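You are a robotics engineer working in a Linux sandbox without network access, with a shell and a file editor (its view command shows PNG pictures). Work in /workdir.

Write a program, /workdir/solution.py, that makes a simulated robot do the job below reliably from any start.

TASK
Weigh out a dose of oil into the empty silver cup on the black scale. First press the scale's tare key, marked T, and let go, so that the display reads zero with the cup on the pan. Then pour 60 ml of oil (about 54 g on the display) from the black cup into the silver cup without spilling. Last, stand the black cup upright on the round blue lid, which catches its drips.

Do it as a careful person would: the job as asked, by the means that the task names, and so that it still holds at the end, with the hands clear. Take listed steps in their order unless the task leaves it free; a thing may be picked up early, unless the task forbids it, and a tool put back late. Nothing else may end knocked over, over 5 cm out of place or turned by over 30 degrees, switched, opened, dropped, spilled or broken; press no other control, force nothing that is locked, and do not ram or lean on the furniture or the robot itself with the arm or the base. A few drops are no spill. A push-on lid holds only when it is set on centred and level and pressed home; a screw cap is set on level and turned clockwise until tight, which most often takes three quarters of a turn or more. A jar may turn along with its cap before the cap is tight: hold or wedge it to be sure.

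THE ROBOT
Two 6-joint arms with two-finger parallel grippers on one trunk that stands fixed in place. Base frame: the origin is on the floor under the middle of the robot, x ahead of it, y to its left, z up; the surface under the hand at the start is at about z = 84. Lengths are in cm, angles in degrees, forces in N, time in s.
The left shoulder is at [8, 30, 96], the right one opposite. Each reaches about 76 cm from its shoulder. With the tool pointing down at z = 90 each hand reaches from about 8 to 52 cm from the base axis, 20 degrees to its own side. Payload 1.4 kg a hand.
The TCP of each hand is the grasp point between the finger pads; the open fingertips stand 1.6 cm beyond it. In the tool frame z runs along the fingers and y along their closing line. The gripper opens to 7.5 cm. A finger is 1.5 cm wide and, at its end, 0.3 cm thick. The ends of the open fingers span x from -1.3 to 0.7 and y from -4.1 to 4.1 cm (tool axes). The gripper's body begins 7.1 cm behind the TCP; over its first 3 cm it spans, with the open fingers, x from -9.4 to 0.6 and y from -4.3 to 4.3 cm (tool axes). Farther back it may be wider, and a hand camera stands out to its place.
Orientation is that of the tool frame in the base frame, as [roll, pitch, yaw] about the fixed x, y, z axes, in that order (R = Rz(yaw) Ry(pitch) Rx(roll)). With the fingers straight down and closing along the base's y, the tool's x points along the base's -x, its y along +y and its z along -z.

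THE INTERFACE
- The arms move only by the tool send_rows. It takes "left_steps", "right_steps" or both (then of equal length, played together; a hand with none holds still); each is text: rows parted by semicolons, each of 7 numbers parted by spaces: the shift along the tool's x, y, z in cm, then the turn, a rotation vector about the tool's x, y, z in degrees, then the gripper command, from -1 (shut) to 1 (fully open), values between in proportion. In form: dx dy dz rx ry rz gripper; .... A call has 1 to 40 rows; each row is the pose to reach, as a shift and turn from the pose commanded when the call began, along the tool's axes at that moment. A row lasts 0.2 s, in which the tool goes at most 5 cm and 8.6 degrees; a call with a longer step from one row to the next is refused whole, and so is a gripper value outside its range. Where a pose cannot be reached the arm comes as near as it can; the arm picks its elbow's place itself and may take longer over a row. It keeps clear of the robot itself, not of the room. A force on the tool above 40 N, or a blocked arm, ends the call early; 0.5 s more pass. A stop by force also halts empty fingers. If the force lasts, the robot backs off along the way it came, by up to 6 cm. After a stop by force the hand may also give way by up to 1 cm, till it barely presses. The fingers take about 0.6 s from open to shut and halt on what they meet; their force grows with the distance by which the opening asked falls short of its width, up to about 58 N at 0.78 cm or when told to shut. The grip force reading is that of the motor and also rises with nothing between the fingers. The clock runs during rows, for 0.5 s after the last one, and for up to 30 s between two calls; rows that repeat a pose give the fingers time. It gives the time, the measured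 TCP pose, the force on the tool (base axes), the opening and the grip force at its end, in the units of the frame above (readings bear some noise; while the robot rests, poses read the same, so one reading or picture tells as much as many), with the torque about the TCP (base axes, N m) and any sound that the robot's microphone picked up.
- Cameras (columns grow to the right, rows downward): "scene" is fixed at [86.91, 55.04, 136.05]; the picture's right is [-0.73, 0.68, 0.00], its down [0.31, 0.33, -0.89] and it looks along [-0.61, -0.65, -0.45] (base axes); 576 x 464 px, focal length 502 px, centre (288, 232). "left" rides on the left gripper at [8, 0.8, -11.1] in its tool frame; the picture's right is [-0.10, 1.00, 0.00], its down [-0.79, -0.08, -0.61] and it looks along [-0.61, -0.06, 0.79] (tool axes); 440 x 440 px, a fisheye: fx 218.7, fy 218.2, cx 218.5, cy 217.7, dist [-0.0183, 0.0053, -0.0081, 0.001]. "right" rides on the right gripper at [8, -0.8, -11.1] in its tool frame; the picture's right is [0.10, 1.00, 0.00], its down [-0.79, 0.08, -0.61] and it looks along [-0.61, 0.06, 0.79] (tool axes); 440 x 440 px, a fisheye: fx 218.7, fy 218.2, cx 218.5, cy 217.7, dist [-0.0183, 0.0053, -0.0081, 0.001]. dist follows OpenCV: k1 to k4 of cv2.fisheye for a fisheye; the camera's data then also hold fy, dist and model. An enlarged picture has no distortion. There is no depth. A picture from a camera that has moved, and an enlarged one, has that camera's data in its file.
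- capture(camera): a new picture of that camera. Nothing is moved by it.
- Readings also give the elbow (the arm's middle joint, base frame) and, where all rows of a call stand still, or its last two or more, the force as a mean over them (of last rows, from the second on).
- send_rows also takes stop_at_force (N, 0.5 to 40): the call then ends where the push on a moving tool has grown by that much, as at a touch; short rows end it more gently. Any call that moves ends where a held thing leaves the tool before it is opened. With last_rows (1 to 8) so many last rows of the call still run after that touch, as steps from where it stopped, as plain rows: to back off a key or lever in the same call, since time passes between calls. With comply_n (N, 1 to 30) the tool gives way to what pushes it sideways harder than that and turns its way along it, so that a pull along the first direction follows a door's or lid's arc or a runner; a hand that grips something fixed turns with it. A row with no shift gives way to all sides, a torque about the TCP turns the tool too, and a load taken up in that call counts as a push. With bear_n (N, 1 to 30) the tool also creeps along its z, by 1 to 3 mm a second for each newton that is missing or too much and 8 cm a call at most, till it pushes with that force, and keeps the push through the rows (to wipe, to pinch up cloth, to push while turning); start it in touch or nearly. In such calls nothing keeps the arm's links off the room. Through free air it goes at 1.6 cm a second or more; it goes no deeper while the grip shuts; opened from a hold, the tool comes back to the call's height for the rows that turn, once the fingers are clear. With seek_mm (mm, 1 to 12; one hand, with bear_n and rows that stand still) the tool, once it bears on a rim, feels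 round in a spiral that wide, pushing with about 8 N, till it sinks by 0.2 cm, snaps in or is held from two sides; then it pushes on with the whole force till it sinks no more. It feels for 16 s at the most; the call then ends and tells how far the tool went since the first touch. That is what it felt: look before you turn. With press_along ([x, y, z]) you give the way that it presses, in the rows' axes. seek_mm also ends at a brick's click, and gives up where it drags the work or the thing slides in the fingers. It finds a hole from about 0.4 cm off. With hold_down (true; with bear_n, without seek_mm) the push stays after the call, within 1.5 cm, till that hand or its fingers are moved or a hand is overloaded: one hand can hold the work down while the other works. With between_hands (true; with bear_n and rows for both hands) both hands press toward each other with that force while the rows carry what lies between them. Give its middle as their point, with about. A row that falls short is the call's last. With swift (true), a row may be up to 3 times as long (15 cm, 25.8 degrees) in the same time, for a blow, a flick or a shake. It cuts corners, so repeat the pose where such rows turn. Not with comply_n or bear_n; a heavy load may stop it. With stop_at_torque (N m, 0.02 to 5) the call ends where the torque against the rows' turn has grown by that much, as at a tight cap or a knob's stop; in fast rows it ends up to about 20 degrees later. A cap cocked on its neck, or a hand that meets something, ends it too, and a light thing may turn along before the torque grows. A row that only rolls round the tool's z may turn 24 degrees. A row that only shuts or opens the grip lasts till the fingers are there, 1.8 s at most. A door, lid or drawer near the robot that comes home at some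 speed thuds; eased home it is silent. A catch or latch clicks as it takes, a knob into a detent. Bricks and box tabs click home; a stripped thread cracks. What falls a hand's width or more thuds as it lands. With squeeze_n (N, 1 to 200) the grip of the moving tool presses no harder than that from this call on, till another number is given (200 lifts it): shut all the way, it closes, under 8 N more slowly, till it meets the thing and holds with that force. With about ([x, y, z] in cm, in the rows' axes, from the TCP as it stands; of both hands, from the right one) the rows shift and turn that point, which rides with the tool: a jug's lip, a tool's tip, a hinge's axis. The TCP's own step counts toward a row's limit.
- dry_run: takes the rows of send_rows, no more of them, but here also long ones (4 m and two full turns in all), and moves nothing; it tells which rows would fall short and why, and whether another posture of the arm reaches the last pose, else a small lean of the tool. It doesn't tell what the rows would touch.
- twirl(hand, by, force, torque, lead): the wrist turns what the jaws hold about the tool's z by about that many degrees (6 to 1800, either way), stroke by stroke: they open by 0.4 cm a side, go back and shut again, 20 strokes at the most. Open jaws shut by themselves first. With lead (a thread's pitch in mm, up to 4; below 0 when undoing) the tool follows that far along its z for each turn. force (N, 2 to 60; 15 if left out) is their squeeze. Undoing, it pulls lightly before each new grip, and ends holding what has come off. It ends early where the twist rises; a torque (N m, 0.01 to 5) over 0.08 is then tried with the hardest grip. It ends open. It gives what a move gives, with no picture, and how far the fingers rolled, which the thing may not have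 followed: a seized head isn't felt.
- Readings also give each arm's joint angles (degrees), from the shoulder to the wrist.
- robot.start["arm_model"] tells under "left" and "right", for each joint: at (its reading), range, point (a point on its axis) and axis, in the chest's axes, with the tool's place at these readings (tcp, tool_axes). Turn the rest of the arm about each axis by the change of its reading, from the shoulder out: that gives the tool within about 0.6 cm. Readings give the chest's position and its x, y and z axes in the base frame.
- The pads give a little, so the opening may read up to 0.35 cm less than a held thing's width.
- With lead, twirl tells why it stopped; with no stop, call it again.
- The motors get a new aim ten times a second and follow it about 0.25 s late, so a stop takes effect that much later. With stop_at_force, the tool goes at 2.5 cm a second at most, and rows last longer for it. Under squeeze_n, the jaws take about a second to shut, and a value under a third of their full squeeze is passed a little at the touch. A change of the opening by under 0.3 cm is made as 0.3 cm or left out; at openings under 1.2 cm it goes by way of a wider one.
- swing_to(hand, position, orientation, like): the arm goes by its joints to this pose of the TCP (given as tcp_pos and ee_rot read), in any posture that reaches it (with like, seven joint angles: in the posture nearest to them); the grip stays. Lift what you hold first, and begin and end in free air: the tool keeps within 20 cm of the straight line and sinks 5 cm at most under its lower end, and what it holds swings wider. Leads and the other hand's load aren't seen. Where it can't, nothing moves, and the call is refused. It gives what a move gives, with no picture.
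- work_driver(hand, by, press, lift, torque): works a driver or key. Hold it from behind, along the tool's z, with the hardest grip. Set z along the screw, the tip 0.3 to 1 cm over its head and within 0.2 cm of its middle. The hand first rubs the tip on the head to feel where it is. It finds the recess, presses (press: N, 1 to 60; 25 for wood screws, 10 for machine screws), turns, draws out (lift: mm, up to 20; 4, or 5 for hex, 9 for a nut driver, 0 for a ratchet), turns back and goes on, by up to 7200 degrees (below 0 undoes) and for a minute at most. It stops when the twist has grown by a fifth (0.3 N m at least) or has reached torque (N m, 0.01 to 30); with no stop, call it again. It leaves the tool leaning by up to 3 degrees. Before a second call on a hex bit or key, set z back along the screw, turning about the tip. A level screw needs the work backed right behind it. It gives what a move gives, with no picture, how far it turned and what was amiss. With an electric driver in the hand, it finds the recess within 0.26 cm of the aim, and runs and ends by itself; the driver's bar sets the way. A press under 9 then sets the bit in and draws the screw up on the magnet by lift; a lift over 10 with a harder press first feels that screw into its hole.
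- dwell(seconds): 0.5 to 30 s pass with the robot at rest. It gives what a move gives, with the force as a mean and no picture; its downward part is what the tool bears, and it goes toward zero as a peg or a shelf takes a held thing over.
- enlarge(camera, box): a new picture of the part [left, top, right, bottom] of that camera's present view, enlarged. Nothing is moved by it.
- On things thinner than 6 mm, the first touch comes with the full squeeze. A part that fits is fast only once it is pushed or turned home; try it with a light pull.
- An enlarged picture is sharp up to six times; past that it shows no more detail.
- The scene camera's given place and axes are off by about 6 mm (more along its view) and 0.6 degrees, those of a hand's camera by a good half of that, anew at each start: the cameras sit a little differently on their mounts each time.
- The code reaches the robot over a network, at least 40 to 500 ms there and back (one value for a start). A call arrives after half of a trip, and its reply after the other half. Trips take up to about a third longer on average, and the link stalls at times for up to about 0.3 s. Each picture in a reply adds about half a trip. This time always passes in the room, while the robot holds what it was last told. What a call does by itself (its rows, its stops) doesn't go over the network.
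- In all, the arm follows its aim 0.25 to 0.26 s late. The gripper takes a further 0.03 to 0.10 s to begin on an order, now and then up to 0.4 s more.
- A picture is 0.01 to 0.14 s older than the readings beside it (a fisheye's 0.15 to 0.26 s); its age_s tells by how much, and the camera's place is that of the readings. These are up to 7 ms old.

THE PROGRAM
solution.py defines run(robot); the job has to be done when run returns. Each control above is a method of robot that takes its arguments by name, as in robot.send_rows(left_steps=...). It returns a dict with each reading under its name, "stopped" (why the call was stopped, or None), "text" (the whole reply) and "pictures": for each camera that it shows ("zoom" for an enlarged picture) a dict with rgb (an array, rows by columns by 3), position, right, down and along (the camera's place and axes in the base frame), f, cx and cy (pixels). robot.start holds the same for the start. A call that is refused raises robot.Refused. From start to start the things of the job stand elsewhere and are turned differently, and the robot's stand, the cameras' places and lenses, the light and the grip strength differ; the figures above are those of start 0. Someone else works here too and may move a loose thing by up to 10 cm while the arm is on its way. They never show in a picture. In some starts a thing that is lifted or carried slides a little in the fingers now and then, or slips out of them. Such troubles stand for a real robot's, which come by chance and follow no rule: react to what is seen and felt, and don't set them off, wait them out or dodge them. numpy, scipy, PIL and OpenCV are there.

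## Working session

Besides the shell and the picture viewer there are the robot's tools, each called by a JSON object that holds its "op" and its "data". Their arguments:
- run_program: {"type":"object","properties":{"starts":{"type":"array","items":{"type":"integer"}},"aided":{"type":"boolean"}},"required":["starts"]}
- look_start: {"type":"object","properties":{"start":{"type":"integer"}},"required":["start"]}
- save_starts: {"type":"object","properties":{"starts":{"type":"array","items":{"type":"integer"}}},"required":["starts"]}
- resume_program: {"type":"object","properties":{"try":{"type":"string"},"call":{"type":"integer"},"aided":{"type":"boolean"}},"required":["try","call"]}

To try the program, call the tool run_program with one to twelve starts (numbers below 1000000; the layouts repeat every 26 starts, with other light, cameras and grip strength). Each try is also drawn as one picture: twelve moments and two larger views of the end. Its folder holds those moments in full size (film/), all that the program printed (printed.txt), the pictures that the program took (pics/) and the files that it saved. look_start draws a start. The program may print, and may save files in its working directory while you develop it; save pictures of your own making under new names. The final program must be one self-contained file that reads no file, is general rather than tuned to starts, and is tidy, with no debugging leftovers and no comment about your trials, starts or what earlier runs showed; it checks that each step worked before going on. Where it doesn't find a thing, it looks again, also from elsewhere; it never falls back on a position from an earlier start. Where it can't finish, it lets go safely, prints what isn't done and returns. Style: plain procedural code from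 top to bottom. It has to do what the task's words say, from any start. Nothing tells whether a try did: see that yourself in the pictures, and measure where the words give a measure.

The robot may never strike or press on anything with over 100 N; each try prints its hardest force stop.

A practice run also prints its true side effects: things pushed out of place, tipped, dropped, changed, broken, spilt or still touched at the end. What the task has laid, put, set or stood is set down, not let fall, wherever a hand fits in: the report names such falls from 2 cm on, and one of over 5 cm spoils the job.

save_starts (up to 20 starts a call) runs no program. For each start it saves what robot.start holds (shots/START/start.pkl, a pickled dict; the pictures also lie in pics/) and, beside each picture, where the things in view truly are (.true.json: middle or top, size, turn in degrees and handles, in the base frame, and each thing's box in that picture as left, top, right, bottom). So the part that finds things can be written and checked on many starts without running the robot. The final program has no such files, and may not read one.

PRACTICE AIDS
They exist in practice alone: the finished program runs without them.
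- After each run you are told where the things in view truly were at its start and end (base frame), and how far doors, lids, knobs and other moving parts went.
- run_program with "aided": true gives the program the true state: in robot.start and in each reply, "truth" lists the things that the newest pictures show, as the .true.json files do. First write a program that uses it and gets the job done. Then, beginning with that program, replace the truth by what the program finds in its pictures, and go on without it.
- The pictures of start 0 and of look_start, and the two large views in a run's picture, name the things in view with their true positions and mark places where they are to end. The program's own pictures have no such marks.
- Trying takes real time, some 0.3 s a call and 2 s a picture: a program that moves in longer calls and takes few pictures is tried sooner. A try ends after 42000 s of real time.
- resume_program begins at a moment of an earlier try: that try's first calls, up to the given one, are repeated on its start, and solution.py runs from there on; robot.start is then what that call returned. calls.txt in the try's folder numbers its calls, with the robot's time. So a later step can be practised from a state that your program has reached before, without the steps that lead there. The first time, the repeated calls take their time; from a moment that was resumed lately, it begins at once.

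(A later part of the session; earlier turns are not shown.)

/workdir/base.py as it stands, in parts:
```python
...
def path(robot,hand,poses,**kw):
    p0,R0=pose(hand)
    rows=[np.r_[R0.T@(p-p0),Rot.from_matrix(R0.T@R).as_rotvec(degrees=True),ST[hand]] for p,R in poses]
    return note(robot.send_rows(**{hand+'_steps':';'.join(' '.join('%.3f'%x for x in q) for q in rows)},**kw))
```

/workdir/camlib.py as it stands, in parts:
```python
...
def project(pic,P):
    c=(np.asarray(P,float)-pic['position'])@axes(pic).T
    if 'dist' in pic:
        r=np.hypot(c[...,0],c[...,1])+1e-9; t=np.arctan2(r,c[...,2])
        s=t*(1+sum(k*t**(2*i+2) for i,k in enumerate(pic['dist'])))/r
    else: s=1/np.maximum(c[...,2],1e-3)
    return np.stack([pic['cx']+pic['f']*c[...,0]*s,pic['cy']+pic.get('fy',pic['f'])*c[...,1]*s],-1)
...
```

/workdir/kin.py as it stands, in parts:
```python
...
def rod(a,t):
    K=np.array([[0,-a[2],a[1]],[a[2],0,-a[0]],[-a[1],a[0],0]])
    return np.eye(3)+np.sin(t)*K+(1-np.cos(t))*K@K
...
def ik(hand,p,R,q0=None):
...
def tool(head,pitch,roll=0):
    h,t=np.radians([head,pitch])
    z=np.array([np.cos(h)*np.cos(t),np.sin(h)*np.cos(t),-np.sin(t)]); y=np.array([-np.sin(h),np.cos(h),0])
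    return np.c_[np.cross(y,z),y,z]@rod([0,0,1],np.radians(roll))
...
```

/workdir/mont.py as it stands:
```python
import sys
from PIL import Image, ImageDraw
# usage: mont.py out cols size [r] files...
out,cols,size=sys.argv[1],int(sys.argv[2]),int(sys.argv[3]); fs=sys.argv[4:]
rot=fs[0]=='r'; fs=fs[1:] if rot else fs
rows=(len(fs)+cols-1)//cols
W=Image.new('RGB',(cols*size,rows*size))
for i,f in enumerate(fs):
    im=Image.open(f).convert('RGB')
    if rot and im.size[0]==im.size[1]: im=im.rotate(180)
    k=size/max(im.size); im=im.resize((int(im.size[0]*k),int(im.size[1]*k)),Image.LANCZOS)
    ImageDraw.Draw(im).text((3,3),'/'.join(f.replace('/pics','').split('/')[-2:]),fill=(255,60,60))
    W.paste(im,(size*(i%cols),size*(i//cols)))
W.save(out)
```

{"op": "resume_program", "data": {"try": "004_start0", "call": 31, "aided": true}}

```text
start 0: the program ran to its end; ended at 61 s after 27 calls; force stops 0; side effects: drip cup is still touched; picture: runs/006_start0/film.png
truly, at the start (base frame, cm): kitchen scale tare button middle [39.4, -17.5, 85.9], slid to -0.0 (shut 0.0, open 0.2); drip cup middle [41.8, 2.6, 88.0], turned -139.0 degrees; oil cup middle [49.8, -12.0, 89.3], turned 0.0 degrees; grease tub lid middle [55.0, 9.0, 84.6], turned 0.0 degrees; drill chart middle [39.0, 20.0, 84.0], its own corners [[32.2, 9.1, 84.0], [46.9, 9.9, 84.0], [45.8, 30.9, 84.0], [31.1, 30.1, 84.0]], 100% lying open; route card pasted on hardboard middle [55.0, -36.0, 84.2], turned -86.0 degrees; counting scale middle [48.0, -12.0, 84.9], turned -90.0 degrees; clutch tester lever middle [61.0, 18.6, 95.4], turned to -0.0 degrees (shut 0.0, open 70.0); route card pasted on hardboard middle [55.0, -52.0, 84.2], turned -86.0 degrees; rubber stamp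 middle [70.0, -36.0, 87.9], turned -90.0 degrees; test report middle [39.5, -63.0, 84.0], its own corners [[31.7, -73.2, 84.0], [46.5, -73.8, 84.0], [47.3, -52.8, 84.0], [32.5, -52.2, 84.0]], 100% lying open; flange nut middle [73.2, -18.0, 85.2], turned -79.0 degrees; ink pad middle [72.0, -50.0, 84.7], turned -90.0 degrees; flange nut middle [73.2, -12.0, 85.2], turned -87.0 degrees; nut tray middle [76.0, -12.0, 86.0], turned -90.0 degrees; flange nut middle [78.8, -18.0, 85.2], turned -78.0 degrees
truly, at the end (base frame, cm): kitchen scale tare button middle [39.4, -17.5, 85.9], slid to -0.0 (shut 0.0, open 0.2); drip cup middle [45.2, -12.5, 101.6], turned -166.0 degrees; oil cup middle [49.8, -12.0, 89.3], turned 0.0 degrees; grease tub lid middle [55.0, 9.0, 84.6], turned 0.0 degrees; drill chart middle [39.0, 20.0, 84.0], its own corners [[32.2, 9.1, 84.0], [46.9, 9.9, 84.0], [45.8, 30.9, 84.0], [31.1, 30.1, 84.0]], 100% lying open; counting scale middle [48.0, -12.0, 84.9], turned -90.0 degrees; clutch tester lever middle [61.0, 18.6, 95.4], turned to -0.0 degrees (shut 0.0, open 70.0); route card pasted on hardboard middle [55.0, -36.0, 84.2], turned -86.0 degrees; flange nut middle [73.2, -12.0, 85.2], turned -87.0 degrees; flange nut middle [73.2, -18.0, 85.2], turned -79.0 degrees; flange nut middle [73.2, -6.0, 85.2], turned -70.0 degrees; nut tray middle [76.0, -12.0, 86.0], turned -90.0 degrees; rubber stamp middle [70.0, -36.0, 87.9], turned -90.0 degrees; flange nut middle [78.8, -12.0, 85.2], turned -92.0 degrees; flange nut middle [78.8, -18.0, 85.2], turned -78.0 degrees; flange nut middle [78.8, -6.0, 85.2], turned -110.0 degrees
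truly, parts that move: kitchen scale tare button slides from 0 (shut) to 2 (open) mm: -0 at the start, -0 to -0 on the way, -0 at the end; clutch tester lever turns from 0 (shut) to 70 (open) degrees: -0 at the start, -0 to -0 on the way, -0 at the end; inspection bench right drawer slides from 0 (shut) to 380 (open) mm: 0 at the start, 0 to 0 on the way, 0 at the end; inspection bench middle drawer slides from 0 (shut) to 380 (open) mm: 0 at the start, 0 to 0 on the way, 0 at the end
t 33.0 left -> [43.8 12.  98.3] err [-0.41  0.33 -0.14] [0.5 0.7 0.7] F [-4.2, 0.5, -1.0] w 7.49 None []
t 35.9 right -> [ 41.7 -11.9 105.1] err [-0.14  0.38  0.27] [ 1.4 -0.7  0.3] F [4.3, 4.4, 0.1] w 6.16 None []
t 36.7 right -> [ 41.7 -11.9 105.1] err [-0.24 -0.16 -0.23] [ 0.5  0.3 -0.2] F [-4.3, -1.1, -5.8] w 6.16 None []
t 39.0 right -> [ 45.1 -12.  103.9] err [ 0.01 -0.1   0.88] [-0.  -1.1 -0.1] F [-6.2, -2.4, -5.1] w 6.16 None []
t 42.0 right -> [ 45.1 -12.  100.6] err [0.31 0.16 0.38] [-0.1 -0.8 -0. ] F [-5.1, -1.2, -4.3] w 6.16 None []
t 43.9 right -> [ 45.2 -12.  100.1] err [0.14 0.04 0.1 ] [ 0.  -0.5 -0.1] F [-4.7, -1.1, -3.8] w 6.16 None []
t 45.6 right -> [ 45.2 -12.   99.9] err [0.02 0.02 0.03] [ 0.2  0.1 -0.1] F [-5.6, -1.1, -4.7] w 6.16 None []
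t 47.3 right -> [ 45.3 -12.   99.8] err [-0.03  0.05  0.16] [ 0.  -0.  -0.1] F [-5.4, -0.9, -3.9] w 6.16 None []
t 48.9 right -> [ 45.3 -12.   99.6] err [ 0.2   0.03 -0.04] [-0.1 -0.2 -0.2] F [-4.9, -1.1, -4.3] w 6.16 None []
t 50.6 right -> [ 45.4 -12.   99.5] err [0.   0.05 0.09] [ 0.1 -0.2  0.2] F [-4.4, -1.0, -2.7] w 6.16 None []
t 52.3 right -> [ 45.5 -12.1  99.4] err [ 0.04  0.01 -0.01] [ 0.  -0.3  0. ] F [-6.6, 0.0, -4.4] w 6.16 None []
t 54.0 right -> [ 45.6 -12.1  99.3] err [ 0.41  0.15 -0.07] [ 0.4 -1.9 -0.1] F [-7.6, -0.9, -5.1] w 6.16 None []
t 60.4 right -> [ 45.1 -12.  103.9] err [-0.41 -0.35 -0.63] [-0.1  4.3 -0.3] F [5.3, 1.1, 1.3] w 6.16 None []
```

```bash
cd /workdir; R=$(ls -d runs/* | tail -1)/pics; python3 mont.py v/a.png 5 380 r $R/*zoom.png
```

```text
(no output)
```

View /workdir/v/a.png

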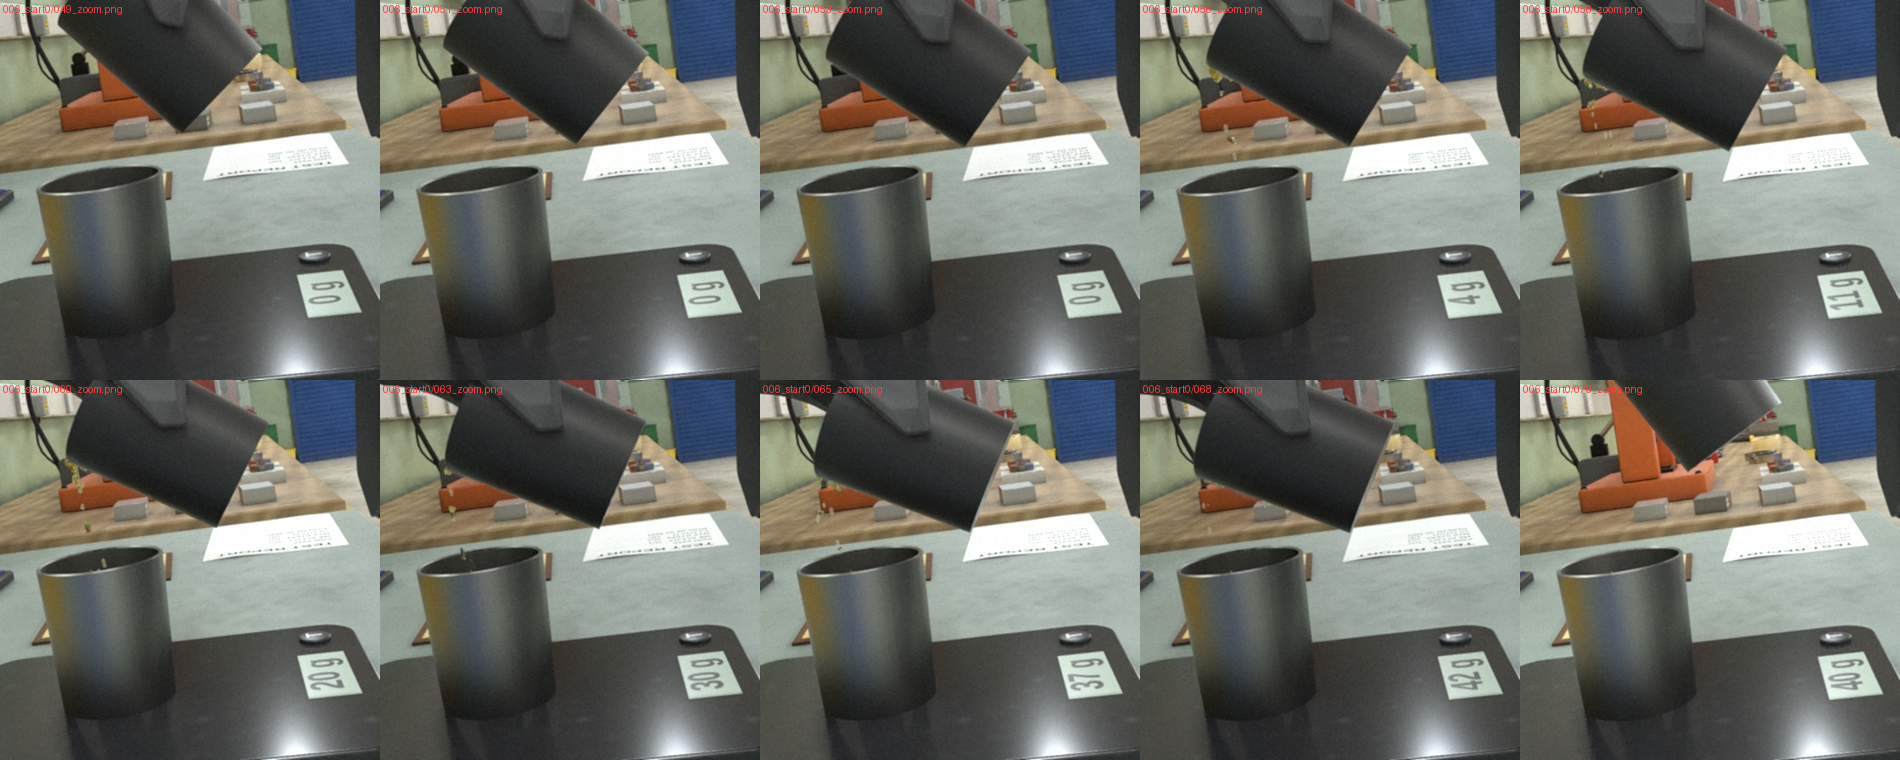

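```bash
cd /workdir; cat > reach.py <<'EOF'
from kin import *
def unit(a): return np.array([np.cos(np.radians(a)),np.sin(np.radians(a)),0])
def pour_pose(tgt,head,pitch,alpha,phi,below=2.0):
    R0=tool(head,pitch); d=unit(head+alpha)
    T=rod(np.cross([0,0,1],d),np.radians(phi)); s=np.radians(phi)
    lip=np.array([tgt[0],tgt[1],92.8+1.2/np.sin(s)+3.2/np.tan(s)+2.0])
    return lip-T@(3.1*d+np.array([0,0,below])+0.5*unit(head)),T@R0
hand='right'; base=np.array([6,-30])
for pitch in [24]:
 for alpha in [-45,-50,-55,-60]:
  for tgt in [(59.8,-7),(54.8,-12),(49.8,-17)]:
    h0=np.degrees(np.arctan2(*(np.array(tgt)-base)[::-1]))
    out=[]
    for dh in [-40,-30,-20,-10,0]:
        q=None;w=[];Q=[]
        for phi in [25,40,55,70,85]:
            p,R=pour_pose(tgt,h0+dh,pitch,alpha,phi); q,e,mg=ik(hand,p,R,q); mg[2]-=12; w.append(mg.min()-e*20);Q.append(q)
        out.append('%d:%3.0f%s'%(dh,min(w),np.round(Q[-1][2:]).astype(int)))
    print(pitch,alpha,tgt,' '.join(out))
for pitch,z in [(26,90.9),(24,91.2),(22,91.5),(19,91.2)]:
    for r in np.arange(70,76,0.2):
        q,e,mg=ik(hand,np.r_[base,z]+r*unit(36.7),tool(36.7,pitch))
        if q[2]<30 or e>0.05: break
    print(pitch,'max reach with elbow>=30:',round(r-0.2,1))
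EOF
python3 reach.py
```

```text
24 -45 (59.8, -7) -40: 32[58 40 60 74] -30: 26[40 54 53 63] -20:-11[27 66 48 52] -10:-81[ 6 83 45 40] 0:-103[22 79 43 28]
24 -45 (54.8, -12) -40: 45[84 30 59 73] -30: 47[74 41 53 61] -20: 33[60 55 48 49] -10: 12[36 76 44 35] 0:-64[ 2 88 43 23]
24 -45 (49.8, -17) -40: 47[103  26  58  71] -30: 50[94 36 52 59] -20: 39[84 49 47 46] -10: 25[70 63 44 32] 0:  7[53 81 43 18]
24 -50 (59.8, -7) -40: 37[72 24 63 79] -30: 46[61 35 55 69] -20: 28[42 51 48 58] -10:-11[29 64 43 46] 0:-83[ 9 82 39 34]
24 -50 (54.8, -12) -40: 40[95 17 62 78] -30: 50[86 26 54 68] -20: 45[75 39 47 56] -10: 32[59 56 42 42] 0:  6[27 82 39 27]
24 -50 (49.8, -17) -40: 42[111  14  60  76] -30: 50[104  23  52  66] -20: 44[95 34 46 53] -10: 39[83 49 41 39] 0: 21[67 67 39 24]
24 -55 (59.8, -7) -40: 35[83 11 66 83] -30: 43[75 19 57 75] -20: 47[62 31 49 65] -10: 27[41 50 42 52] 0:-26[22 68 37 40]
24 -55 (54.8, -12) -40: 35[103   5  65  83] -30: 45[96 12 56 73] -20: 46[87 23 48 63] -10: 39[74 38 41 50] 0: 30[55 58 36 35]
24 -55 (49.8, -17) -40: 37[119   2  64  81] -30: 46[113   9  54  72] -20: 44[105  20  46  60] -10: 38[94 34 40 47] 0: 34[80 52 36 31]
24 -60 (59.8, -7) -40: 31[92 -1 71 87] -30: 38[85  5 60 80] -20: 47[76 14 51 71] -10: 40[62 28 42 60] 0: 23[37 52 36 47]
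24 -60 (54.8, -12) -40: 32[110  -6  70  86] -30: 39[105  -1  59  79] -20: 48[98  8 50 69] -10: 39[87 20 41 58] 0: 33[72 38 35 44]
24 -60 (49.8, -17) -40: 33[126  -9  69  85] -30: 41[121  -3  58  77] -20: 46[114   5  48  67] -10: 38[105  17  40  55] 0: 32[92 34 34 40]
26 max reach with elbow>=30: 71.8
24 max reach with elbow>=30: 72.4
22 max reach with elbow>=30: 73.0
19 max reach with elbow>=30: 73.8
```

```bash
cd /workdir; cat > core.py <<'EOF'
import numpy as np, cv2, pickle
from scipy.spatial.transform import Rotation
UP=np.array([0,0,1.])
def turn(v): return Rotation.from_rotvec(v,degrees=True).as_matrix()
def turn_of(R): return Rotation.from_matrix(R).as_rotvec(degrees=True)
def level(a): return np.array([np.cos(np.radians(a)),np.sin(np.radians(a)),0])
def tool_axes(head,pitch):
    z=level(head)*np.cos(np.radians(pitch))-UP*np.sin(np.radians(pitch)); y=level(head+90)
    return np.c_[np.cross(y,z),y,z]
def pose(st,hand):
    r=st['read']
    return np.array(r[hand+'_tcp_pos']),Rotation.from_euler('xyz',r[hand+'_ee_rot'],degrees=True).as_matrix()
def send(st,hand,aims,**options):
    p0,R0=st['aim'][hand]
    rows=[np.r_[R0.T@(p-p0),turn_of(R0.T@R),st['grip'][hand]] for p,R in aims]
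    text=';'.join(' '.join('%.3f'%v for v in row) for row in rows)
    st['read']=st['robot'].send_rows(**{hand+'_steps':text},**options)
    st['aim'][hand]=aims[-1]
    if st['read']['stopped']: st['aim'][hand]=(pose(st,hand)[0],aims[-1][1]); print('STOP',st['read']['stopped'][:80])
    return st['read']['stopped']
def move(st,hand,p,R,speed=15,spin=30,rest=1,**options):
    (p0,R0),(pm,Rm)=st['aim'][hand],pose(st,hand)
    shift=np.asarray(p)-pm; by=turn_of(R0@Rm.T@R@R0.T)
    n=int(np.clip(np.ceil(7.5*max(np.linalg.norm(shift)/speed,np.linalg.norm(by)/spin)),1,40-rest))
    u=np.minimum(np.arange(1,n+rest+1)/n,1); u=u*u*(3-2*u)
    s=send(st,hand,[(p0+k*shift,turn(k*by)@R0) for k in u],**options)
    p1,R1=pose(st,hand)
    print('t %.1f'%st['read']['t'],hand[0],np.round(p,1),'err',np.round(p1-p,2),np.round(turn_of(R1@R.T),1),'F',st['read'][hand+'_contact_force'],'sag',np.round(p1-st['aim'][hand][0],1))
    return s
def settle(st,hand,p,R,**k):
    move(st,hand,p,R,**k)
    for _ in range(2):
        q,Q=pose(st,hand)
        if np.linalg.norm(q-p)<0.25 and np.linalg.norm(turn_of(Q@R.T))<1.5: break
        move(st,hand,p,R,speed=5,spin=10)
def begin(robot):
    st={'robot':robot,'read':robot.start,'grip':{'left':1,'right':1}}
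    st['aim']={h:pose(st,h) for h in('left','right')}
    return st
LOG=[]
def shot(st,name,cam,box=None):
    r=st['robot'].enlarge(camera=cam,box=box) if box else st['robot'].capture(camera=cam)
    pic=r['pictures']['zoom' if box else cam]
    LOG.append(dict(name=name,pic=pic,truth=r.get('truth'),read={k:v for k,v in st['read'].items() if k not in('pictures','truth','text')}))
    return pic
def dump(): pickle.dump(LOG,open('log.pkl','wb'))
def head(p): return np.degrees(np.arctan2(p[1]+30,p[0]-6))
KNOWN={}
def tr(n):
    for t in LOG[-1]['truth']: KNOWN[t['name']]=np.array(t['centre'])
    return KNOWN[n]
import sys; sys.path.insert(0,'/workdir')
from camlib import project
def boxat(pic,P,half):
    u=project(pic,P); return [int(u[0]-half),int(u[1]-half),int(u[0]+half),int(u[1]+half)]
EOF
cat > ex5.py <<'EOF'
def run(robot):
    st=begin(robot)
    for h,s in (('right',-1),('left',1)): move(st,h,[34,30*s,106],tool_axes(0,80),speed=22)
    move(st,'right',[37,-14,111],tool_axes(20,66),speed=22)
    shot(st,'survey','right')
    key,cup,sil,lid=[tr(n) for n in ['kitchen scale tare button','drip cup','oil cup','grease tub lid']]
    R=tool_axes(head(key),78); tip=R@[-0.3,0,1.6]; st['grip']['right']=-1
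    move(st,'right',key+[0,0,7]-tip,R); shot(st,'key7','right')
    settle(st,'right',key+[0,0,2.5]-tip,R); shot(st,'key2','right')
    move(st,'right',key+[0,0,-3]-tip,R,speed=3,stop_at_force=10); print(st['read']['right_tcp_pos'])
    move(st,'right',key+[0,0,7]-tip,R,rest=5); shot(st,'keyup','right')
    st['grip']['right']=1
    cup=tr('drip cup')
    h=level(head(cup)); R=tool_axes(head(cup),24); g=np.r_[cup[:2],90]-0.5*h
    move(st,'right',g-10*h+[0,0,11],tool_axes(head(cup),42)); shot(st,'cupA','right'); print('cup',cup,tr('drip cup'))
    cup=tr('drip cup'); h=level(head(cup)); R=tool_axes(head(cup),24); g=np.r_[cup[:2],90]-0.5*h
    settle(st,'right',g-8*h+[0,0,3],R); shot(st,'cupB','right'); print('cup',tr('drip cup'))
    if np.linalg.norm(tr('drip cup')-cup)>1: dump(); return
    settle(st,'right',g-3.5*h,R); shot(st,'cupC','right'); print('cup',tr('drip cup'))
    if np.linalg.norm(tr('drip cup')-cup)>1: dump(); return
    settle(st,'right',g,R,speed=4); shot(st,'cupD','right'); print('cup',tr('drip cup'))
    st['grip']['right']=-1; send(st,'right',[st['aim']['right']]*6,squeeze_n=35); shot(st,'held','right')
    settle(st,'right',g+[0,0,11],R,speed=6); shot(st,'lifted','right')
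    hh=head(sil)-30; R0=tool_axes(hh,24); d=level(hh-50)
    def pp(phi):
        T=turn(np.cross(UP,d)*phi); s=np.radians(max(phi,25))
        lip=np.r_[sil[:2],92.8+1.2/np.sin(s)+3.2/np.tan(s)]
        return lip-T@(3.1*d+2.0*UP+0.5*level(hh)),T@R0
    p,R1=pp(0)
    settle(st,'right',p-5*d+[0,0,1],R1,speed=8,spin=20); shot(st,'pre0','right')
    disp=sil+[-9.8,0,-3.5]
    move(st,'left',disp+[-4,28,19],tool_axes(-80,55)); pic=shot(st,'watch','left')
    settle(st,'right',*pp(25),speed=4,spin=12); shot(st,'pre25','right')
    shot(st,'zoom','left',boxat(pic,disp,40)); shot(st,'watch25','left')
    move(st,'right',p-5*d+[0,0,1],R1,speed=4,spin=12)
    move(st,'left',[34,30,106],tool_axes(0,80),speed=22)
    h=level(head(lid)); R=tool_axes(head(lid),24); g=np.r_[lid[:2],91.2]-1.5*h
    settle(st,'right',g-9*h+[0,0,8],R,speed=8,spin=20); shot(st,'lidA','right')
    settle(st,'right',g-1*h+[0,0,3],R,speed=6); shot(st,'lidB','right')
    p0,R0=st['aim']['right']
    for k in range(1,8):
        send(st,'right',[(p0+[0,0,-k*1.0+j*0.33],R0) for j in (2,1,0)]); q,Q=pose(st,'right')
        print('down',k,q,np.round(turn_of(Q@R.T),1),st['read']['right_contact_force'],[t for t in st['read']['truth'] if t['name']=='drip cup'][0]['foot_top_z'])
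    shot(st,'lidC','right')
    st['grip']['right']=1; send(st,'right',[st['aim']['right']]*4); print(pose(st,'right')[0]); shot(st,'open','right')
    move(st,'right',pose(st,'right')[0]-8*h+[0,0,2],R,speed=6); shot(st,'end','right')
    dump()
    for i in range(30): print(' '*60)
EOF
cat core.py ex5.py > solution.py
```

```text
(no output)
```

{"op": "run_program", "data": {"starts": [7,13,20,29], "aided": true}}

```text
start 7: the program ran to its end; ended at 87 s after 61 calls; force stops 0; side effects: scale is still touched; picture: runs/007_start7/film.png
truly, at the start (base frame, cm): kitchen scale tare button middle [49.4, -12.5, 85.9], slid to -0.0 (shut 0.0, open 0.2); drip cup middle [41.8, 4.3, 88.0], turned -107.0 degrees; oil cup middle [59.8, -7.0, 89.3], turned 0.0 degrees; grease tub lid middle [65.0, 14.0, 84.6], turned 0.0 degrees; drill chart middle [49.0, 25.0, 84.0], its own corners [[42.2, 14.1, 84.0], [56.9, 14.9, 84.0], [55.8, 35.9, 84.0], [41.1, 35.1, 84.0]], 100% lying open; route card pasted on hardboard middle [65.0, -31.0, 84.2], turned -86.0 degrees; inspection bench middle drawer middle [55.0, 35.0, 68.2], slid to 0.0 (shut 0.0, open 38.0); counting scale middle [58.0, -7.0, 84.9], turned -90.0 degrees; test report middle [49.5, -58.0, 84.0], its own corners [[41.7, -68.2, 84.0], [56.5, -68.8, 84.0], [57.3, -47.8, 84.0], [42.5, -47.2, 84.0]], 100% lying open; route card pasted on hardboard middle [65.0, -47.0, 84.2], turned -86.0 degrees; inspection bench right drawer middle [55.0, -12.0, 68.2], slid to 0.0 (shut 0.0, open 38.0); clutch tester lever middle [71.0, 23.6, 95.4], turned to -0.0 degrees (shut 0.0, open 70.0); rubber stamp middle [80.0, -31.0, 87.9], turned -90.0 degrees
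truly, at the end (base frame, cm): kitchen scale tare button middle [50.2, -16.1, 85.9], slid to -0.0 (shut 0.0, open 0.2); drip cup middle [64.8, 13.0, 89.2], turned -113.0 degrees; oil cup middle [59.2, -8.4, 89.3], turned 13.0 degrees; grease tub lid middle [65.0, 14.0, 84.6], turned 0.0 degrees; counting scale middle [57.4, -8.8, 84.9], turned -77.0 degrees; drill chart middle [49.0, 25.0, 84.0], its own corners [[42.2, 14.1, 84.0], [56.9, 14.9, 84.0], [55.8, 35.9, 84.0], [41.1, 35.1, 84.0]], 100% lying open; clutch tester lever middle [71.0, 23.6, 95.4], turned to -0.0 degrees (shut 0.0, open 70.0); flange nut middle [83.2, -1.0, 85.2], turned -70.0 degrees; flange nut middle [83.2, -7.0, 85.2], turned -87.0 degrees; nut tray middle [86.0, -7.0, 86.0], turned -90.0 degrees; flange nut middle [88.8, -1.0, 85.2], turned -110.0 degrees; flange nut middle [83.2, -13.0, 85.2], turned -79.0 degrees; flange nut middle [88.8, -7.0, 85.2], turned -92.0 degrees; flange nut middle [88.8, -13.0, 85.2], turned -78.0 degrees; route card pasted on hardboard middle [65.0, -31.0, 84.2], turned -86.0 degrees
truly, parts that move: kitchen scale tare button slides from 0 (shut) to 2 (open) mm: -0 at the start, -0 to 0.2 on the way, -0 at the end; inspection bench middle drawer slides from 0 (shut) to 380 (open) mm: 0 at the start, 0 to 0 on the way, 0 at the end; inspection bench right drawer slides from 0 (shut) to 380 (open) mm: 0 at the start, 0 to 0 on the way, 0 at the end; clutch tester lever turns from 0 (shut) to 70 (open) degrees: -0 at the start, -0 to -0 on the way, -0 at the end
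-3.2] sag [-0.6 -0.5 -1.8]
down 1 [63.04 12.55 93.51] [-0.3  0.3  0.2] [0.5, 1.5, -0.8] [87.1, 95.3]
down 2 [62.99 12.52 92.4 ] [-0.4  0.5  0.1] [-7.3, -4.7, 0.4] [86.0, 94.2]
down 3 [63.03 12.58 91.59] [-0.3  0.3  0.2] [3.8, 2.5, 0.0] [85.2, 93.3]
down 4 [63.25 12.85 91.5 ] [ 0.7 -1.   0.2] [-2.5, -1.4, 1.3] [85.2, 93.3]
down 5 [63.52 13.03 91.48] [ 1.7 -2.3  0.2] [-0.2, 0.3, 2.1] [85.2, 93.3]
down 6 [63.7  13.15 91.41] [ 2.4 -3.3  0.1] [-0.3, -0.4, 2.3] [85.2, 93.3]
down 7 [63.87 13.23 91.36] [ 3.2 -4.4  0.1] [1.2, 1.6, 4.0] [85.2, 93.3]
[63.88 13.29 91.52]
t 86.7 r [57.5  8.5 93.5] err [-0.51  0.06 -3.71] [0.9 0.3 0.3] F [3.8, 4.2, -1.2] sag [-0.2  0.3 -1.1]

start 13: the program ran to its end; ended at 94 s after 55 calls; force stops 0; side effects: none; picture: runs/007_start13/film.png
truly, at the start (base frame, cm): kitchen scale tare button middle [39.4, -22.5, 85.9], slid to -0.0 (shut 0.0, open 0.2); drip cup middle [31.0, -6.0, 88.0], turned 179.0 degrees; oil cup middle [49.8, -17.0, 89.3], turned 0.0 degrees; grease tub lid middle [55.0, 4.0, 84.6], turned 0.0 degrees; drill chart middle [39.0, 15.0, 84.0], its own corners [[32.2, 4.1, 84.0], [46.9, 4.9, 84.0], [45.8, 25.9, 84.0], [31.1, 25.1, 84.0]], 100% lying open; counting scale middle [48.0, -17.0, 84.9], turned -90.0 degrees; route card pasted on hardboard middle [55.0, -41.0, 84.2], turned -86.0 degrees; clutch tester lever middle [61.0, 13.6, 95.4], turned to -0.0 degrees (shut 0.0, open 70.0); route card pasted on hardboard middle [55.0, -57.0, 84.2], turned -86.0 degrees; rubber stamp middle [70.0, -41.0, 87.9], turned -90.0 degrees; flange nut middle [73.2, -23.0, 85.2], turned -79.0 degrees; flange nut middle [73.2, -17.0, 85.2], turned -87.0 degrees; test report middle [39.5, -68.0,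 84.0], its own corners [[31.7, -78.2, 84.0], [46.5, -78.8, 84.0], [47.3, -57.8, 84.0], [32.5, -57.2, 84.0]], 100% lying open; nut tray middle [76.0, -17.0, 86.0], turned -90.0 degrees; flange nut middle [78.8, -23.0, 85.2], turned -78.0 degrees; ink pad middle [72.0, -55.0, 84.7], turned -90.0 degrees
truly, at the end (base frame, cm): kitchen scale tare button middle [39.7, -24.1, 85.9], slid to -0.0 (shut 0.0, open 0.2); drip cup middle [32.7, -2.0, 88.0], turned -157.0 degrees; oil cup middle [49.5, -17.6, 89.3], turned 6.0 degrees; grease tub lid middle [55.0, 4.0, 84.6], turned 0.0 degrees; counting scale middle [47.7, -17.8, 84.9], turned -84.0 degrees; drill chart middle [39.0, 15.0, 84.0], its own corners [[32.2, 4.1, 84.0], [46.9, 4.9, 84.0], [45.8, 25.9, 84.0], [31.1, 25.1, 84.0]], 100% lying open; clutch tester lever middle [61.0, 13.6, 95.4], turned to -0.0 degrees (shut 0.0, open 70.0); flange nut middle [73.2, -17.0, 85.2], turned -87.0 degrees; nut tray middle [76.0, -17.0, 86.0], turned -90.0 degrees; flange nut middle [73.2, -23.0, 85.2], turned -79.0 degrees; flange nut middle [78.8, -17.0, 85.2], turned -92.0 degrees; flange nut middle [78.8, -23.0, 85.2], turned -78.0 degrees; route card pasted on hardboard middle [55.0, -41.0, 84.2], turned -86.0 degrees; second short gas spring rod middle [38.0, 71.0, 90.5], slid to -0.0 (shut 0.0, open 1.8)
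truly, parts that move: kitchen scale tare button slides from 0 (shut) to 2 (open) mm: -0 at the start, -0 to 0.1 on the way, -0 at the end; clutch tester lever turns from 0 (shut) to 70 (open) degrees: -0 at the start, -0 to -0 on the way, -0 at the end; inspection bench middle drawer slides from 0 (shut) to 380 (open) mm: 0 at the start, 0 to 0 on the way, 0 at the end; second short gas spring rod slides from 0 (shut) to 18 (open) mm: -0 at the start, -0 to -0 on the way, -0 at the end; inspection bench right drawer slides from 0 (shut) to 380 (open) mm: 0 at the start, 0 to 0 on the way, 0 at the end
, 1.4] sag [-0.7 -0.1 -0.3]
down 1 [53.17  2.76 93.97] [ 0.5 -0.7  0. ] [-0.5, -0.4, 2.3] [84.0, 92.0]
down 2 [53.27  2.79 93.22] [ 0.6 -0.9 -0. ] [1.1, 0.3, 2.1] [84.0, 92.0]
down 3 [53.31  2.81 92.12] [ 0.6 -0.8 -0.1] [-0.5, -0.5, 2.2] [84.0, 92.0]
down 4 [53.31  2.8  91.21] [ 0.6 -0.9 -0.1] [-0.1, 0.7, 2.5] [84.0, 92.0]
down 5 [53.36  2.8  90.19] [ 0.6 -0.8 -0.1] [-0.6, 0.3, 2.6] [84.0, 92.0]
down 6 [53.35  2.81 89.12] [ 0.6 -0.8 -0.1] [0.7, 0.9, 1.5] [84.0, 92.0]
down 7 [53.37  2.79 88.08] [ 0.6 -0.8 -0.2] [-0.8, 0.9, 1.4] [84.0, 92.0]
[53.33  2.78 87.98]
t 93.5 r [46.8 -1.8 90. ] err [ 0.21  0.16 -0.6 ] [0.3 0.2 0.2] F [3.9, 2.5, -1.5] sag [ 0.   0.3 -0.3]

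start 20: the program ran to its end; ended at 91 s after 61 calls; force stops 0; side effects: none; picture: runs/007_start20/film.png
truly, at the start (base frame, cm): kitchen scale tare button middle [49.4, -22.5, 85.9], slid to -0.0 (shut 0.0, open 0.2); drip cup middle [53.6, -3.2, 88.0], turned -94.0 degrees; oil cup middle [59.8, -17.0, 89.3], turned 0.0 degrees; grease tub lid middle [65.0, 4.0, 84.6], turned 0.0 degrees; drill chart middle [49.0, 15.0, 84.0], its own corners [[42.2, 4.1, 84.0], [56.9, 4.9, 84.0], [55.8, 25.9, 84.0], [41.1, 25.1, 84.0]], 100% lying open; counting scale middle [58.0, -17.0, 84.9], turned -90.0 degrees; inspection bench middle drawer middle [55.0, 25.0, 68.2], slid to 0.0 (shut 0.0, open 38.0); inspection bench right drawer middle [55.0, -22.0, 68.2], slid to 0.0 (shut 0.0, open 38.0); route card pasted on hardboard middle [65.0, -41.0, 84.2], turned -86.0 degrees; clutch tester lever middle [71.0, 13.6, 95.4], turned to -0.0 degrees (shut 0.0, open 70.0); route card pasted on hardboard middle [65.0, -57.0, 84.2], turned -86.0 degrees; test report middle [49.5, -68.0, 84.0], its own corners [[41.7, -78.2, 84.0], [56.5, -78.8, 84.0], [57.3, -57.8, 84.0], [42.5, -57.2, 84.0]], 100% lying open; rubber stamp middle [80.0, -41.0, 87.9], turned -90.0 degrees; second short gas spring rod middle [48.0, 71.0, 90.5], slid to -0.0 (shut 0.0, open 1.8); short gas spring middle [48.0, 71.0, 87.0], turned -90.0 degrees
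truly, at the end (base frame, cm): kitchen scale tare button middle [49.4, -22.5, 85.9], slid to -0.0 (shut 0.0, open 0.2); drip cup middle [64.2, 3.8, 89.2], turned -96.0 degrees; oil cup middle [59.8, -17.0, 89.3], turned 0.0 degrees; grease tub lid middle [65.0, 4.0, 84.6], turned 0.0 degrees; counting scale middle [58.0, -17.0, 84.9], turned -90.0 degrees; drill chart middle [49.0, 15.0, 84.0], its own corners [[42.2, 4.1, 84.0], [56.9, 4.9, 84.0], [55.8, 25.9, 84.0], [41.1, 25.1, 84.0]], 100% lying open; clutch tester lever middle [71.0, 13.6, 95.4], turned to -0.0 degrees (shut 0.0, open 70.0); flange nut middle [83.2, -11.0, 85.2], turned -70.0 degrees; flange nut middle [83.2, -17.0, 85.2], turned -87.0 degrees; nut tray middle [86.0, -17.0, 86.0], turned -90.0 degrees; flange nut middle [88.8, -11.0, 85.2], turned -110.0 degrees; flange nut middle [88.8, -17.0, 85.2], turned -92.0 degrees; flange nut middle [88.8, -23.0, 85.2], turned -78.0 degrees; route card pasted on hardboard middle [65.0, -41.0, 84.2], turned -86.0 degrees
truly, parts that move: kitchen scale tare button slides from 0 (shut) to 2 (open) mm: -0 at the start, -0 to -0 on the way, -0 at the end; inspection bench middle drawer slides from 0 (shut) to 380 (open) mm: 0 at the start, 0 to 0 on the way, 0 at the end; inspection bench right drawer slides from 0 (shut) to 380 (open) mm: 0 at the start, 0 to 0 on the way, 0 at the end; clutch tester lever turns from 0 (shut) to 70 (open) degrees: -0 at the start, -0 to -0 on the way, -0 at the end; second short gas spring rod slides from 0 (shut) to 18 (open) mm: -0 at the start, -0 to -0 on the way, -0 at the end
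.2, -1.3] sag [-0.7 -0.1 -1.5]
down 1 [62.85  2.78 93.51] [0.  0.1 0.1] [-3.6, -0.8, -0.1] [87.2, 95.3]
down 2 [62.86  2.77 92.52] [0.  0.1 0.1] [0.1, 1.2, 0.9] [86.3, 94.3]
down 3 [62.84  2.78 91.55] [0.  0.1 0.1] [0.2, -0.2, 0.0] [85.3, 93.4]
down 4 [63.14  2.89 91.47] [ 0.8 -1.1  0.1] [0.2, 0.4, 1.6] [85.2, 93.4]
down 5 [63.4   3.07 91.41] [ 1.4 -2.3  0.1] [-1.1, -0.6, 1.9] [85.2, 93.4]
down 6 [63.73  3.22 91.27] [ 2.1 -3.5  0.1] [-3.1, -1.8, 3.3] [85.2, 93.3]
down 7 [64.03  3.38 91.2 ] [ 2.9 -4.9  0.1] [-1.1, -0.7, 3.9] [85.2, 93.2]
[63.91  3.33 90.61]
t 90.8 r [57.  -0.7 92.6] err [-0.12 -0.21 -2.59] [-1.4  2.1 -0. ] F [3.7, 2.7, -1.7] sag [ 0.1  0.2 -0.9]

start 29: the program ran to its end; ended at 95 s after 61 calls; force stops 0; side effects: none; picture: runs/007_start29/film.png
truly, at the start (base frame, cm): kitchen scale tare button middle [44.4, -22.5, 85.9], slid to -0.0 (shut 0.0, open 0.2); drip cup middle [37.0, -6.8, 88.0], turned -101.0 degrees; oil cup middle [54.8, -17.0, 89.3], turned 0.0 degrees; grease tub lid middle [60.0, 4.0, 84.6], turned 0.0 degrees; drill chart middle [44.0, 15.0, 84.0], its own corners [[37.2, 4.1, 84.0], [51.9, 4.9, 84.0], [50.8, 25.9, 84.0], [36.1, 25.1, 84.0]], 100% lying open; counting scale middle [53.0, -17.0, 84.9], turned -90.0 degrees; route card pasted on hardboard middle [60.0, -41.0, 84.2], turned -86.0 degrees; inspection bench middle drawer middle [50.0, 25.0, 68.2], slid to 0.0 (shut 0.0, open 38.0); inspection bench right drawer middle [50.0, -22.0, 68.2], slid to 0.0 (shut 0.0, open 38.0); clutch tester lever middle [66.0, 13.6, 95.4], turned to -0.0 degrees (shut 0.0, open 70.0); route card pasted on hardboard middle [60.0, -57.0, 84.2], turned -86.0 degrees; rubber stamp middle [75.0, -41.0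, 87.9], turned -90.0 degrees; test report middle [44.5, -68.0, 84.0], its own corners [[36.7, -78.2, 84.0], [51.5, -78.8, 84.0], [52.3, -57.8, 84.0], [37.5, -57.2, 84.0]], 100% lying open; flange nut middle [78.2, -23.0, 85.2], turned -79.0 degrees; flange nut middle [78.2, -17.0, 85.2], turned -87.0 degrees; flange nut middle [78.2, -11.0, 85.2], turned -70.0 degrees
truly, at the end (base frame, cm): kitchen scale tare button middle [44.5, -23.4, 85.9], slid to -0.0 (shut 0.0, open 0.2); drip cup middle [60.4, 3.4, 89.2], turned -122.0 degrees; oil cup middle [54.6, -17.3, 89.3], turned 3.0 degrees; grease tub lid middle [60.0, 4.0, 84.6], turned 0.0 degrees; counting scale middle [52.8, -17.4, 84.9], turned -87.0 degrees; drill chart middle [44.0, 15.0, 84.0], its own corners [[37.2, 4.1, 84.0], [51.9, 4.9, 84.0], [50.8, 25.9, 84.0], [36.1, 25.1, 84.0]], 100% lying open; clutch tester lever middle [66.0, 13.6, 95.4], turned to -0.0 degrees (shut 0.0, open 70.0); flange nut middle [78.2, -11.0, 85.2], turned -70.0 degrees; inspection bench right drawer middle [50.0, -22.0, 68.2], slid to 0.0 (shut 0.0, open 38.0); flange nut middle [78.2, -17.0, 85.2], turned -87.0 degrees; nut tray middle [81.0, -17.0, 86.0], turned -90.0 degrees; flange nut middle [83.8, -11.0, 85.2], turned -110.0 degrees; inspection bench middle drawer middle [50.0, 25.0, 68.2], slid to 0.0 (shut 0.0, open 38.0); flange nut middle [78.2, -23.0, 85.2], turned -79.0 degrees; flange nut middle [83.8, -17.0, 85.2], turned -92.0 degrees; flange nut middle [83.8, -23.0, 85.2], turned -78.0 degrees
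truly, parts that move: kitchen scale tare button slides from 0 (shut) to 2 (open) mm: -0 at the start, -0 to 0.5 on the way, -0 at the end; inspection bench middle drawer slides from 0 (shut) to 380 (open) mm: 0 at the start, 0 to 0 on the way, 0 at the end; inspection bench right drawer slides from 0 (shut) to 380 (open) mm: 0 at the start, 0 to 0 on the way, 0 at the end; clutch tester lever turns from 0 (shut) to 70 (open) degrees: -0 at the start, -0 to -0 on the way, -0 at the end; second short gas spring rod slides from 0 (shut) to 18 (open) mm: -0 at the start, -0 to -0 on the way, -0 at the end
] sag [-0.6 -0.6 -1.8]
down 1 [58.11  2.78 93.91] [ 0.1 -0.6  0.1] [1.4, 0.5, -0.1] [88.4, 96.7]
down 2 [58.13  2.77 93.04] [ 0.2 -0.7  0.1] [0.5, 0.5, 0.4] [87.5, 95.9]
down 3 [58.15  2.77 91.98] [ 0.1 -0.6  0.1] [-0.1, -0.3, 0.4] [86.5, 94.8]
down 4 [58.14  2.79 90.98] [ 0.2 -0.7  0.1] [-0.4, 0.6, 0.4] [85.4, 93.8]
down 5 [58.3   2.91 90.69] [ 0.7 -1.6  0.2] [-0.7, -0.3, 2.3] [85.1, 93.7]
down 6 [58.66  3.1  90.73] [ 1.7 -3.1  0.1] [-1.2, 0.2, 1.9] [85.1, 93.9]
down 7 [58.93  3.28 90.75] [ 2.5 -4.4  0.1] [-0.7, -0.9, 3.5] [85.0, 94.0]
[58.95  3.35 90.86]
t 95.0 r [52.2 -0.9 92.9] err [-0.17  0.06 -2.27] [-0.4  1.6  0.1] F [3.0, 2.2, -1.0] sag [ 0.3  0.2 -0.6]
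```

```bash
cd /workdir; python3 -c "
import pickle,numpy as np
for s in [7,13,29]:
    print('start',s)
    last=None
    for e in pickle.load(open(f'runs/007_start{s}/log.pkl','rb')):
        T={t['name']:t for t in e['truth']}
        g=lambda n:(T[n]['centre'],T[n]['yaw']) if n in T else None
        cur=(g('counting scale'),g('drip cup'))
        if cur!=last: print('  ',e['name'],cur,e['read']['right_tcp_pos'],e['read']['right_gripper_width'])
        last=cur
"; sed -n 4,19p runs/007_start7/printed.txt | cut -c1-150
cat > lm.py <<'EOF'
import sys,pickle,numpy as np,cv2
# usage: lm.py size cols run:name,name ...
size,cols=int(sys.argv[1]),int(sys.argv[2]); ims=[]
for a in sys.argv[3:]:
    run,names=a.split(':'); L=pickle.load(open(f'runs/{run}/log.pkl','rb'))
    for n in names.split(','):
        k=None
        if '#' in n: n,k=n.split('#')
        es=[e for e in L if e['name']==n]
        for e in (es if k is None else es[int(k):][:1]):
            im=e['pic']['rgb']; im=im[::-1,::-1] if im.shape[0]==im.shape[1] else im
            im=cv2.resize(np.ascontiguousarray(im),(size,size),interpolation=cv2.INTER_AREA if size<440 else cv2.INTER_CUBIC)
            cv2.putText(im,run.split('start')[1]+' '+n,(3,12),0,0.45,(255,60,60),1); ims.append(im)
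while len(ims)%cols: ims.append(ims[0]*0)
cv2.imwrite('v/a.png',np.vstack([np.hstack(ims[i:i+cols]) for i in range(0,len(ims),cols)])[...,::-1])
EOF
python3 lm.py 330 5 007_start7:keyup,cupA,cupB,cupC,cupD 007_start13:keyup,cupA,cupB,cupC,cupD
```

```text
start 7
   survey (([58.0, -7.0, 84.9], -90.0), ([41.8, 4.3, 88.0], -107.0)) [36.76, -14.24, 111.48] 7.5
   held (([58.0, -7.0, 84.9], -90.0), ([42.2, 4.0, 88.0], -107.0)) [41.43, 4.11, 90.05] 6.13
   lifted (([58.0, -7.0, 84.9], -90.0), ([42.3, 3.8, 98.6], -107.0)) [41.58, 3.89, 100.82] 6.13
   pre0 (([58.0, -7.0, 84.9], -90.0), ([56.2, -0.6, 99.7], -157.0)) [54.87, -0.13, 101.76] 6.13
   watch (([58.0, -7.0, 84.9], -90.0), ([56.2, -0.6, 99.6], -157.0)) [54.89, -0.15, 101.73] 6.13
   pre25 (([58.0, -7.0, 84.9], -90.0), ([57.9, -4.0, 99.9], -157.0)) [57.3, -3.92, 101.98] 6.13
   lidA (([58.0, -7.0, 84.9], -90.0), ([57.6, 7.7, 97.2], -114.0)) [56.77, 7.77, 99.4] 6.13
   lidB (([58.0, -7.0, 84.9], -90.0), ([63.9, 12.3, 91.8], -114.0)) [62.99, 12.56, 94.17] 6.13
   lidC (([58.0, -7.0, 84.9], -90.0), ([64.8, 13.0, 89.2], -113.0)) [63.87, 13.23, 91.36] 6.13
   end (([57.4, -8.8, 84.9], -77.0), ([64.8, 13.0, 89.2], -113.0)) [56.96, 8.57, 89.81] 7.5
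start 13
   survey (([48.0, -17.0, 84.9], -90.0), ([31.0, -6.0, 88.0], 179.0)) [36.7, -14.12, 111.43] 7.49
   cupD (([48.0, -17.0, 84.9], -90.0), ([31.7, -4.3, 88.0], -162.0)) [30.69, -6.25, 90.09] 7.49
   held (([48.0, -17.0, 84.9], -90.0), ([32.7, -2.0, 88.0], -157.0)) [30.78, -6.06, 90.29] 0.0
   end (([47.7, -17.8, 84.9], -84.0), ([32.7, -2.0, 88.0], -157.0)) [46.97, -1.62, 89.38] 7.45
start 29
   survey (([53.0, -17.0, 84.9], -90.0), ([37.0, -6.8, 88.0], -101.0)) [36.86, -13.82, 111.63] 7.51
   cupD (([53.0, -17.0, 84.9], -90.0), ([37.5, -6.8, 88.0], -108.0)) [36.78, -7.15, 90.0] 7.48
   held (([53.0, -17.0, 84.9], -90.0), ([37.8, -7.2, 88.0], -109.0)) [36.75, -7.1, 90.0] 6.15
   lifted (([53.0, -17.0, 84.9], -90.0), ([37.7, -7.3, 99.1], -109.0)) [36.73, -7.08, 101.22] 6.15
   pre0 (([53.0, -17.0, 84.9], -90.0), ([52.0, -10.0, 100.0], -160.0)) [50.94, -9.54, 101.6] 6.15
   watch (([53.0, -17.0, 84.9], -90.0), ([52.0, -10.0, 100.0], -161.0)) [50.97, -9.55, 101.62] 6.15
   pre25 (([53.0, -17.0, 84.9], -90.0), ([53.4, -13.8, 100.1], -161.0)) [52.78, -13.61, 102.01] 6.15
   watch25 (([53.0, -17.0, 84.9], -90.0), ([53.4, -13.8, 100.2], -161.0)) [52.78, -13.61, 102.01] 6.15
   lidA (([53.0, -17.0, 84.9], -90.0), ([52.3, -1.5, 97.4], -123.0)) [51.17, -1.62, 99.16] 5.98
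   lidB (([53.0, -17.0, 84.9], -90.0), ([59.0, 2.6, 93.0], -123.0)) [57.94, 2.65, 94.34] 5.95
   lidC (([53.0, -17.0, 84.9], -90.0), ([60.1, 3.3, 89.5], -123.0)) [58.93, 3.28, 90.75] 5.95
   open (([53.0, -17.0, 84.9], -90.0), ([60.4, 3.4, 89.2], -122.0)) [58.95, 3.35, 90.86] 7.45
   end (([52.8, -17.4, 84.9], -87.0), ([60.4, 3.4, 89.2], -122.0)) [52.01, -0.85, 90.59] 7.45
t 9.5 r [ 48.8 -12.7  94.4] err [-0.09  0.27  0.31] [-0.2 -0.7 -0.1] F [-7.3, -1.6, -2.1] sag [-0.2  0.1  0.4]
t 10.9 r [ 48.8 -12.7  89.9] err [0.22 0.14 0.05] [-0.2 -0.3 -0.3] F [1.4, 2.3, 1.7] sag [-0.   0.2  0.4]
t 11.9 r [ 48.8 -12.7  89.9] err [-0.02 -0.1  -0.4 ] [0.1 0.6 0. ] F [2.8, 1.9, 1.5] sag [-0.   0.1  0. ]
t 13.0 r [ 48.8 -12.7  89.9] err [-0.14 -0.17 -0.31] [-0.1  0.8  0.2] F [4.1, 1.1, 0.0] sag [-0.2 -0.1 -0.3]
STOP stopped in row 9 (right hand): the force on the tool changed by as much as was a
t 15.5 r [ 48.8 -12.7  84.4] err [0.1  0.07 3.43] [ 0.3 -0.3  0.3] F [1.3, 0.2, 1.4] sag [0. 0. 0.]
[48.92, -12.66, 87.83]
t 17.9 r [ 48.8 -12.7  94.4] err [-0.06 -0.06  0.09] [ 0.1 -0.3  0. ] F [-4.8, -3.0, -1.8] sag [-0.1 -0.1  0.1]
t 20.9 r [ 34.2  -3.  101. ] err [ 0.21 -0.15 -0.34] [-0.4  0.8 -0.1] F [4.8, 3.5, 1.8] sag [ 0.2 -0.2 -0.3]
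cup [41.8  4.3 88. ] [41.8  4.3 88. ]
t 22.8 r [35.7 -1.6 93. ] err [-0.07  0.18  0.53] [ 0.6 -0.8 -0. ] F [-0.6, -0.2, 1.7] sag [ 0.1 -0.   0.3]
t 23.7 r [35.7 -1.6 93. ] err [-0.11  0.04 -0.09] [-0.2 -0.   0.2] F [-0.9, 0.4, 0.1] sag [-0.   0.   0.2]
cup [41.8  4.3 88. ]
t 25.2 r [38.9  1.5 90. ] err [-0.21 -0.26 -0.31] [-0.6  0.4 -0. ] F [-3.6, -0.9, 1.6] sag [-0.2 -0.2 -0.1]
t 26.1 r [38.9  1.5 90. ] err [-0.03 -0.11 -0.1 ] [-0.2 -0.  -0. ] F [-3.1, -2.0, -0.3] sag [-0.3 -0.4 -0.2]
cup [41.8  4.3 88. ]
```

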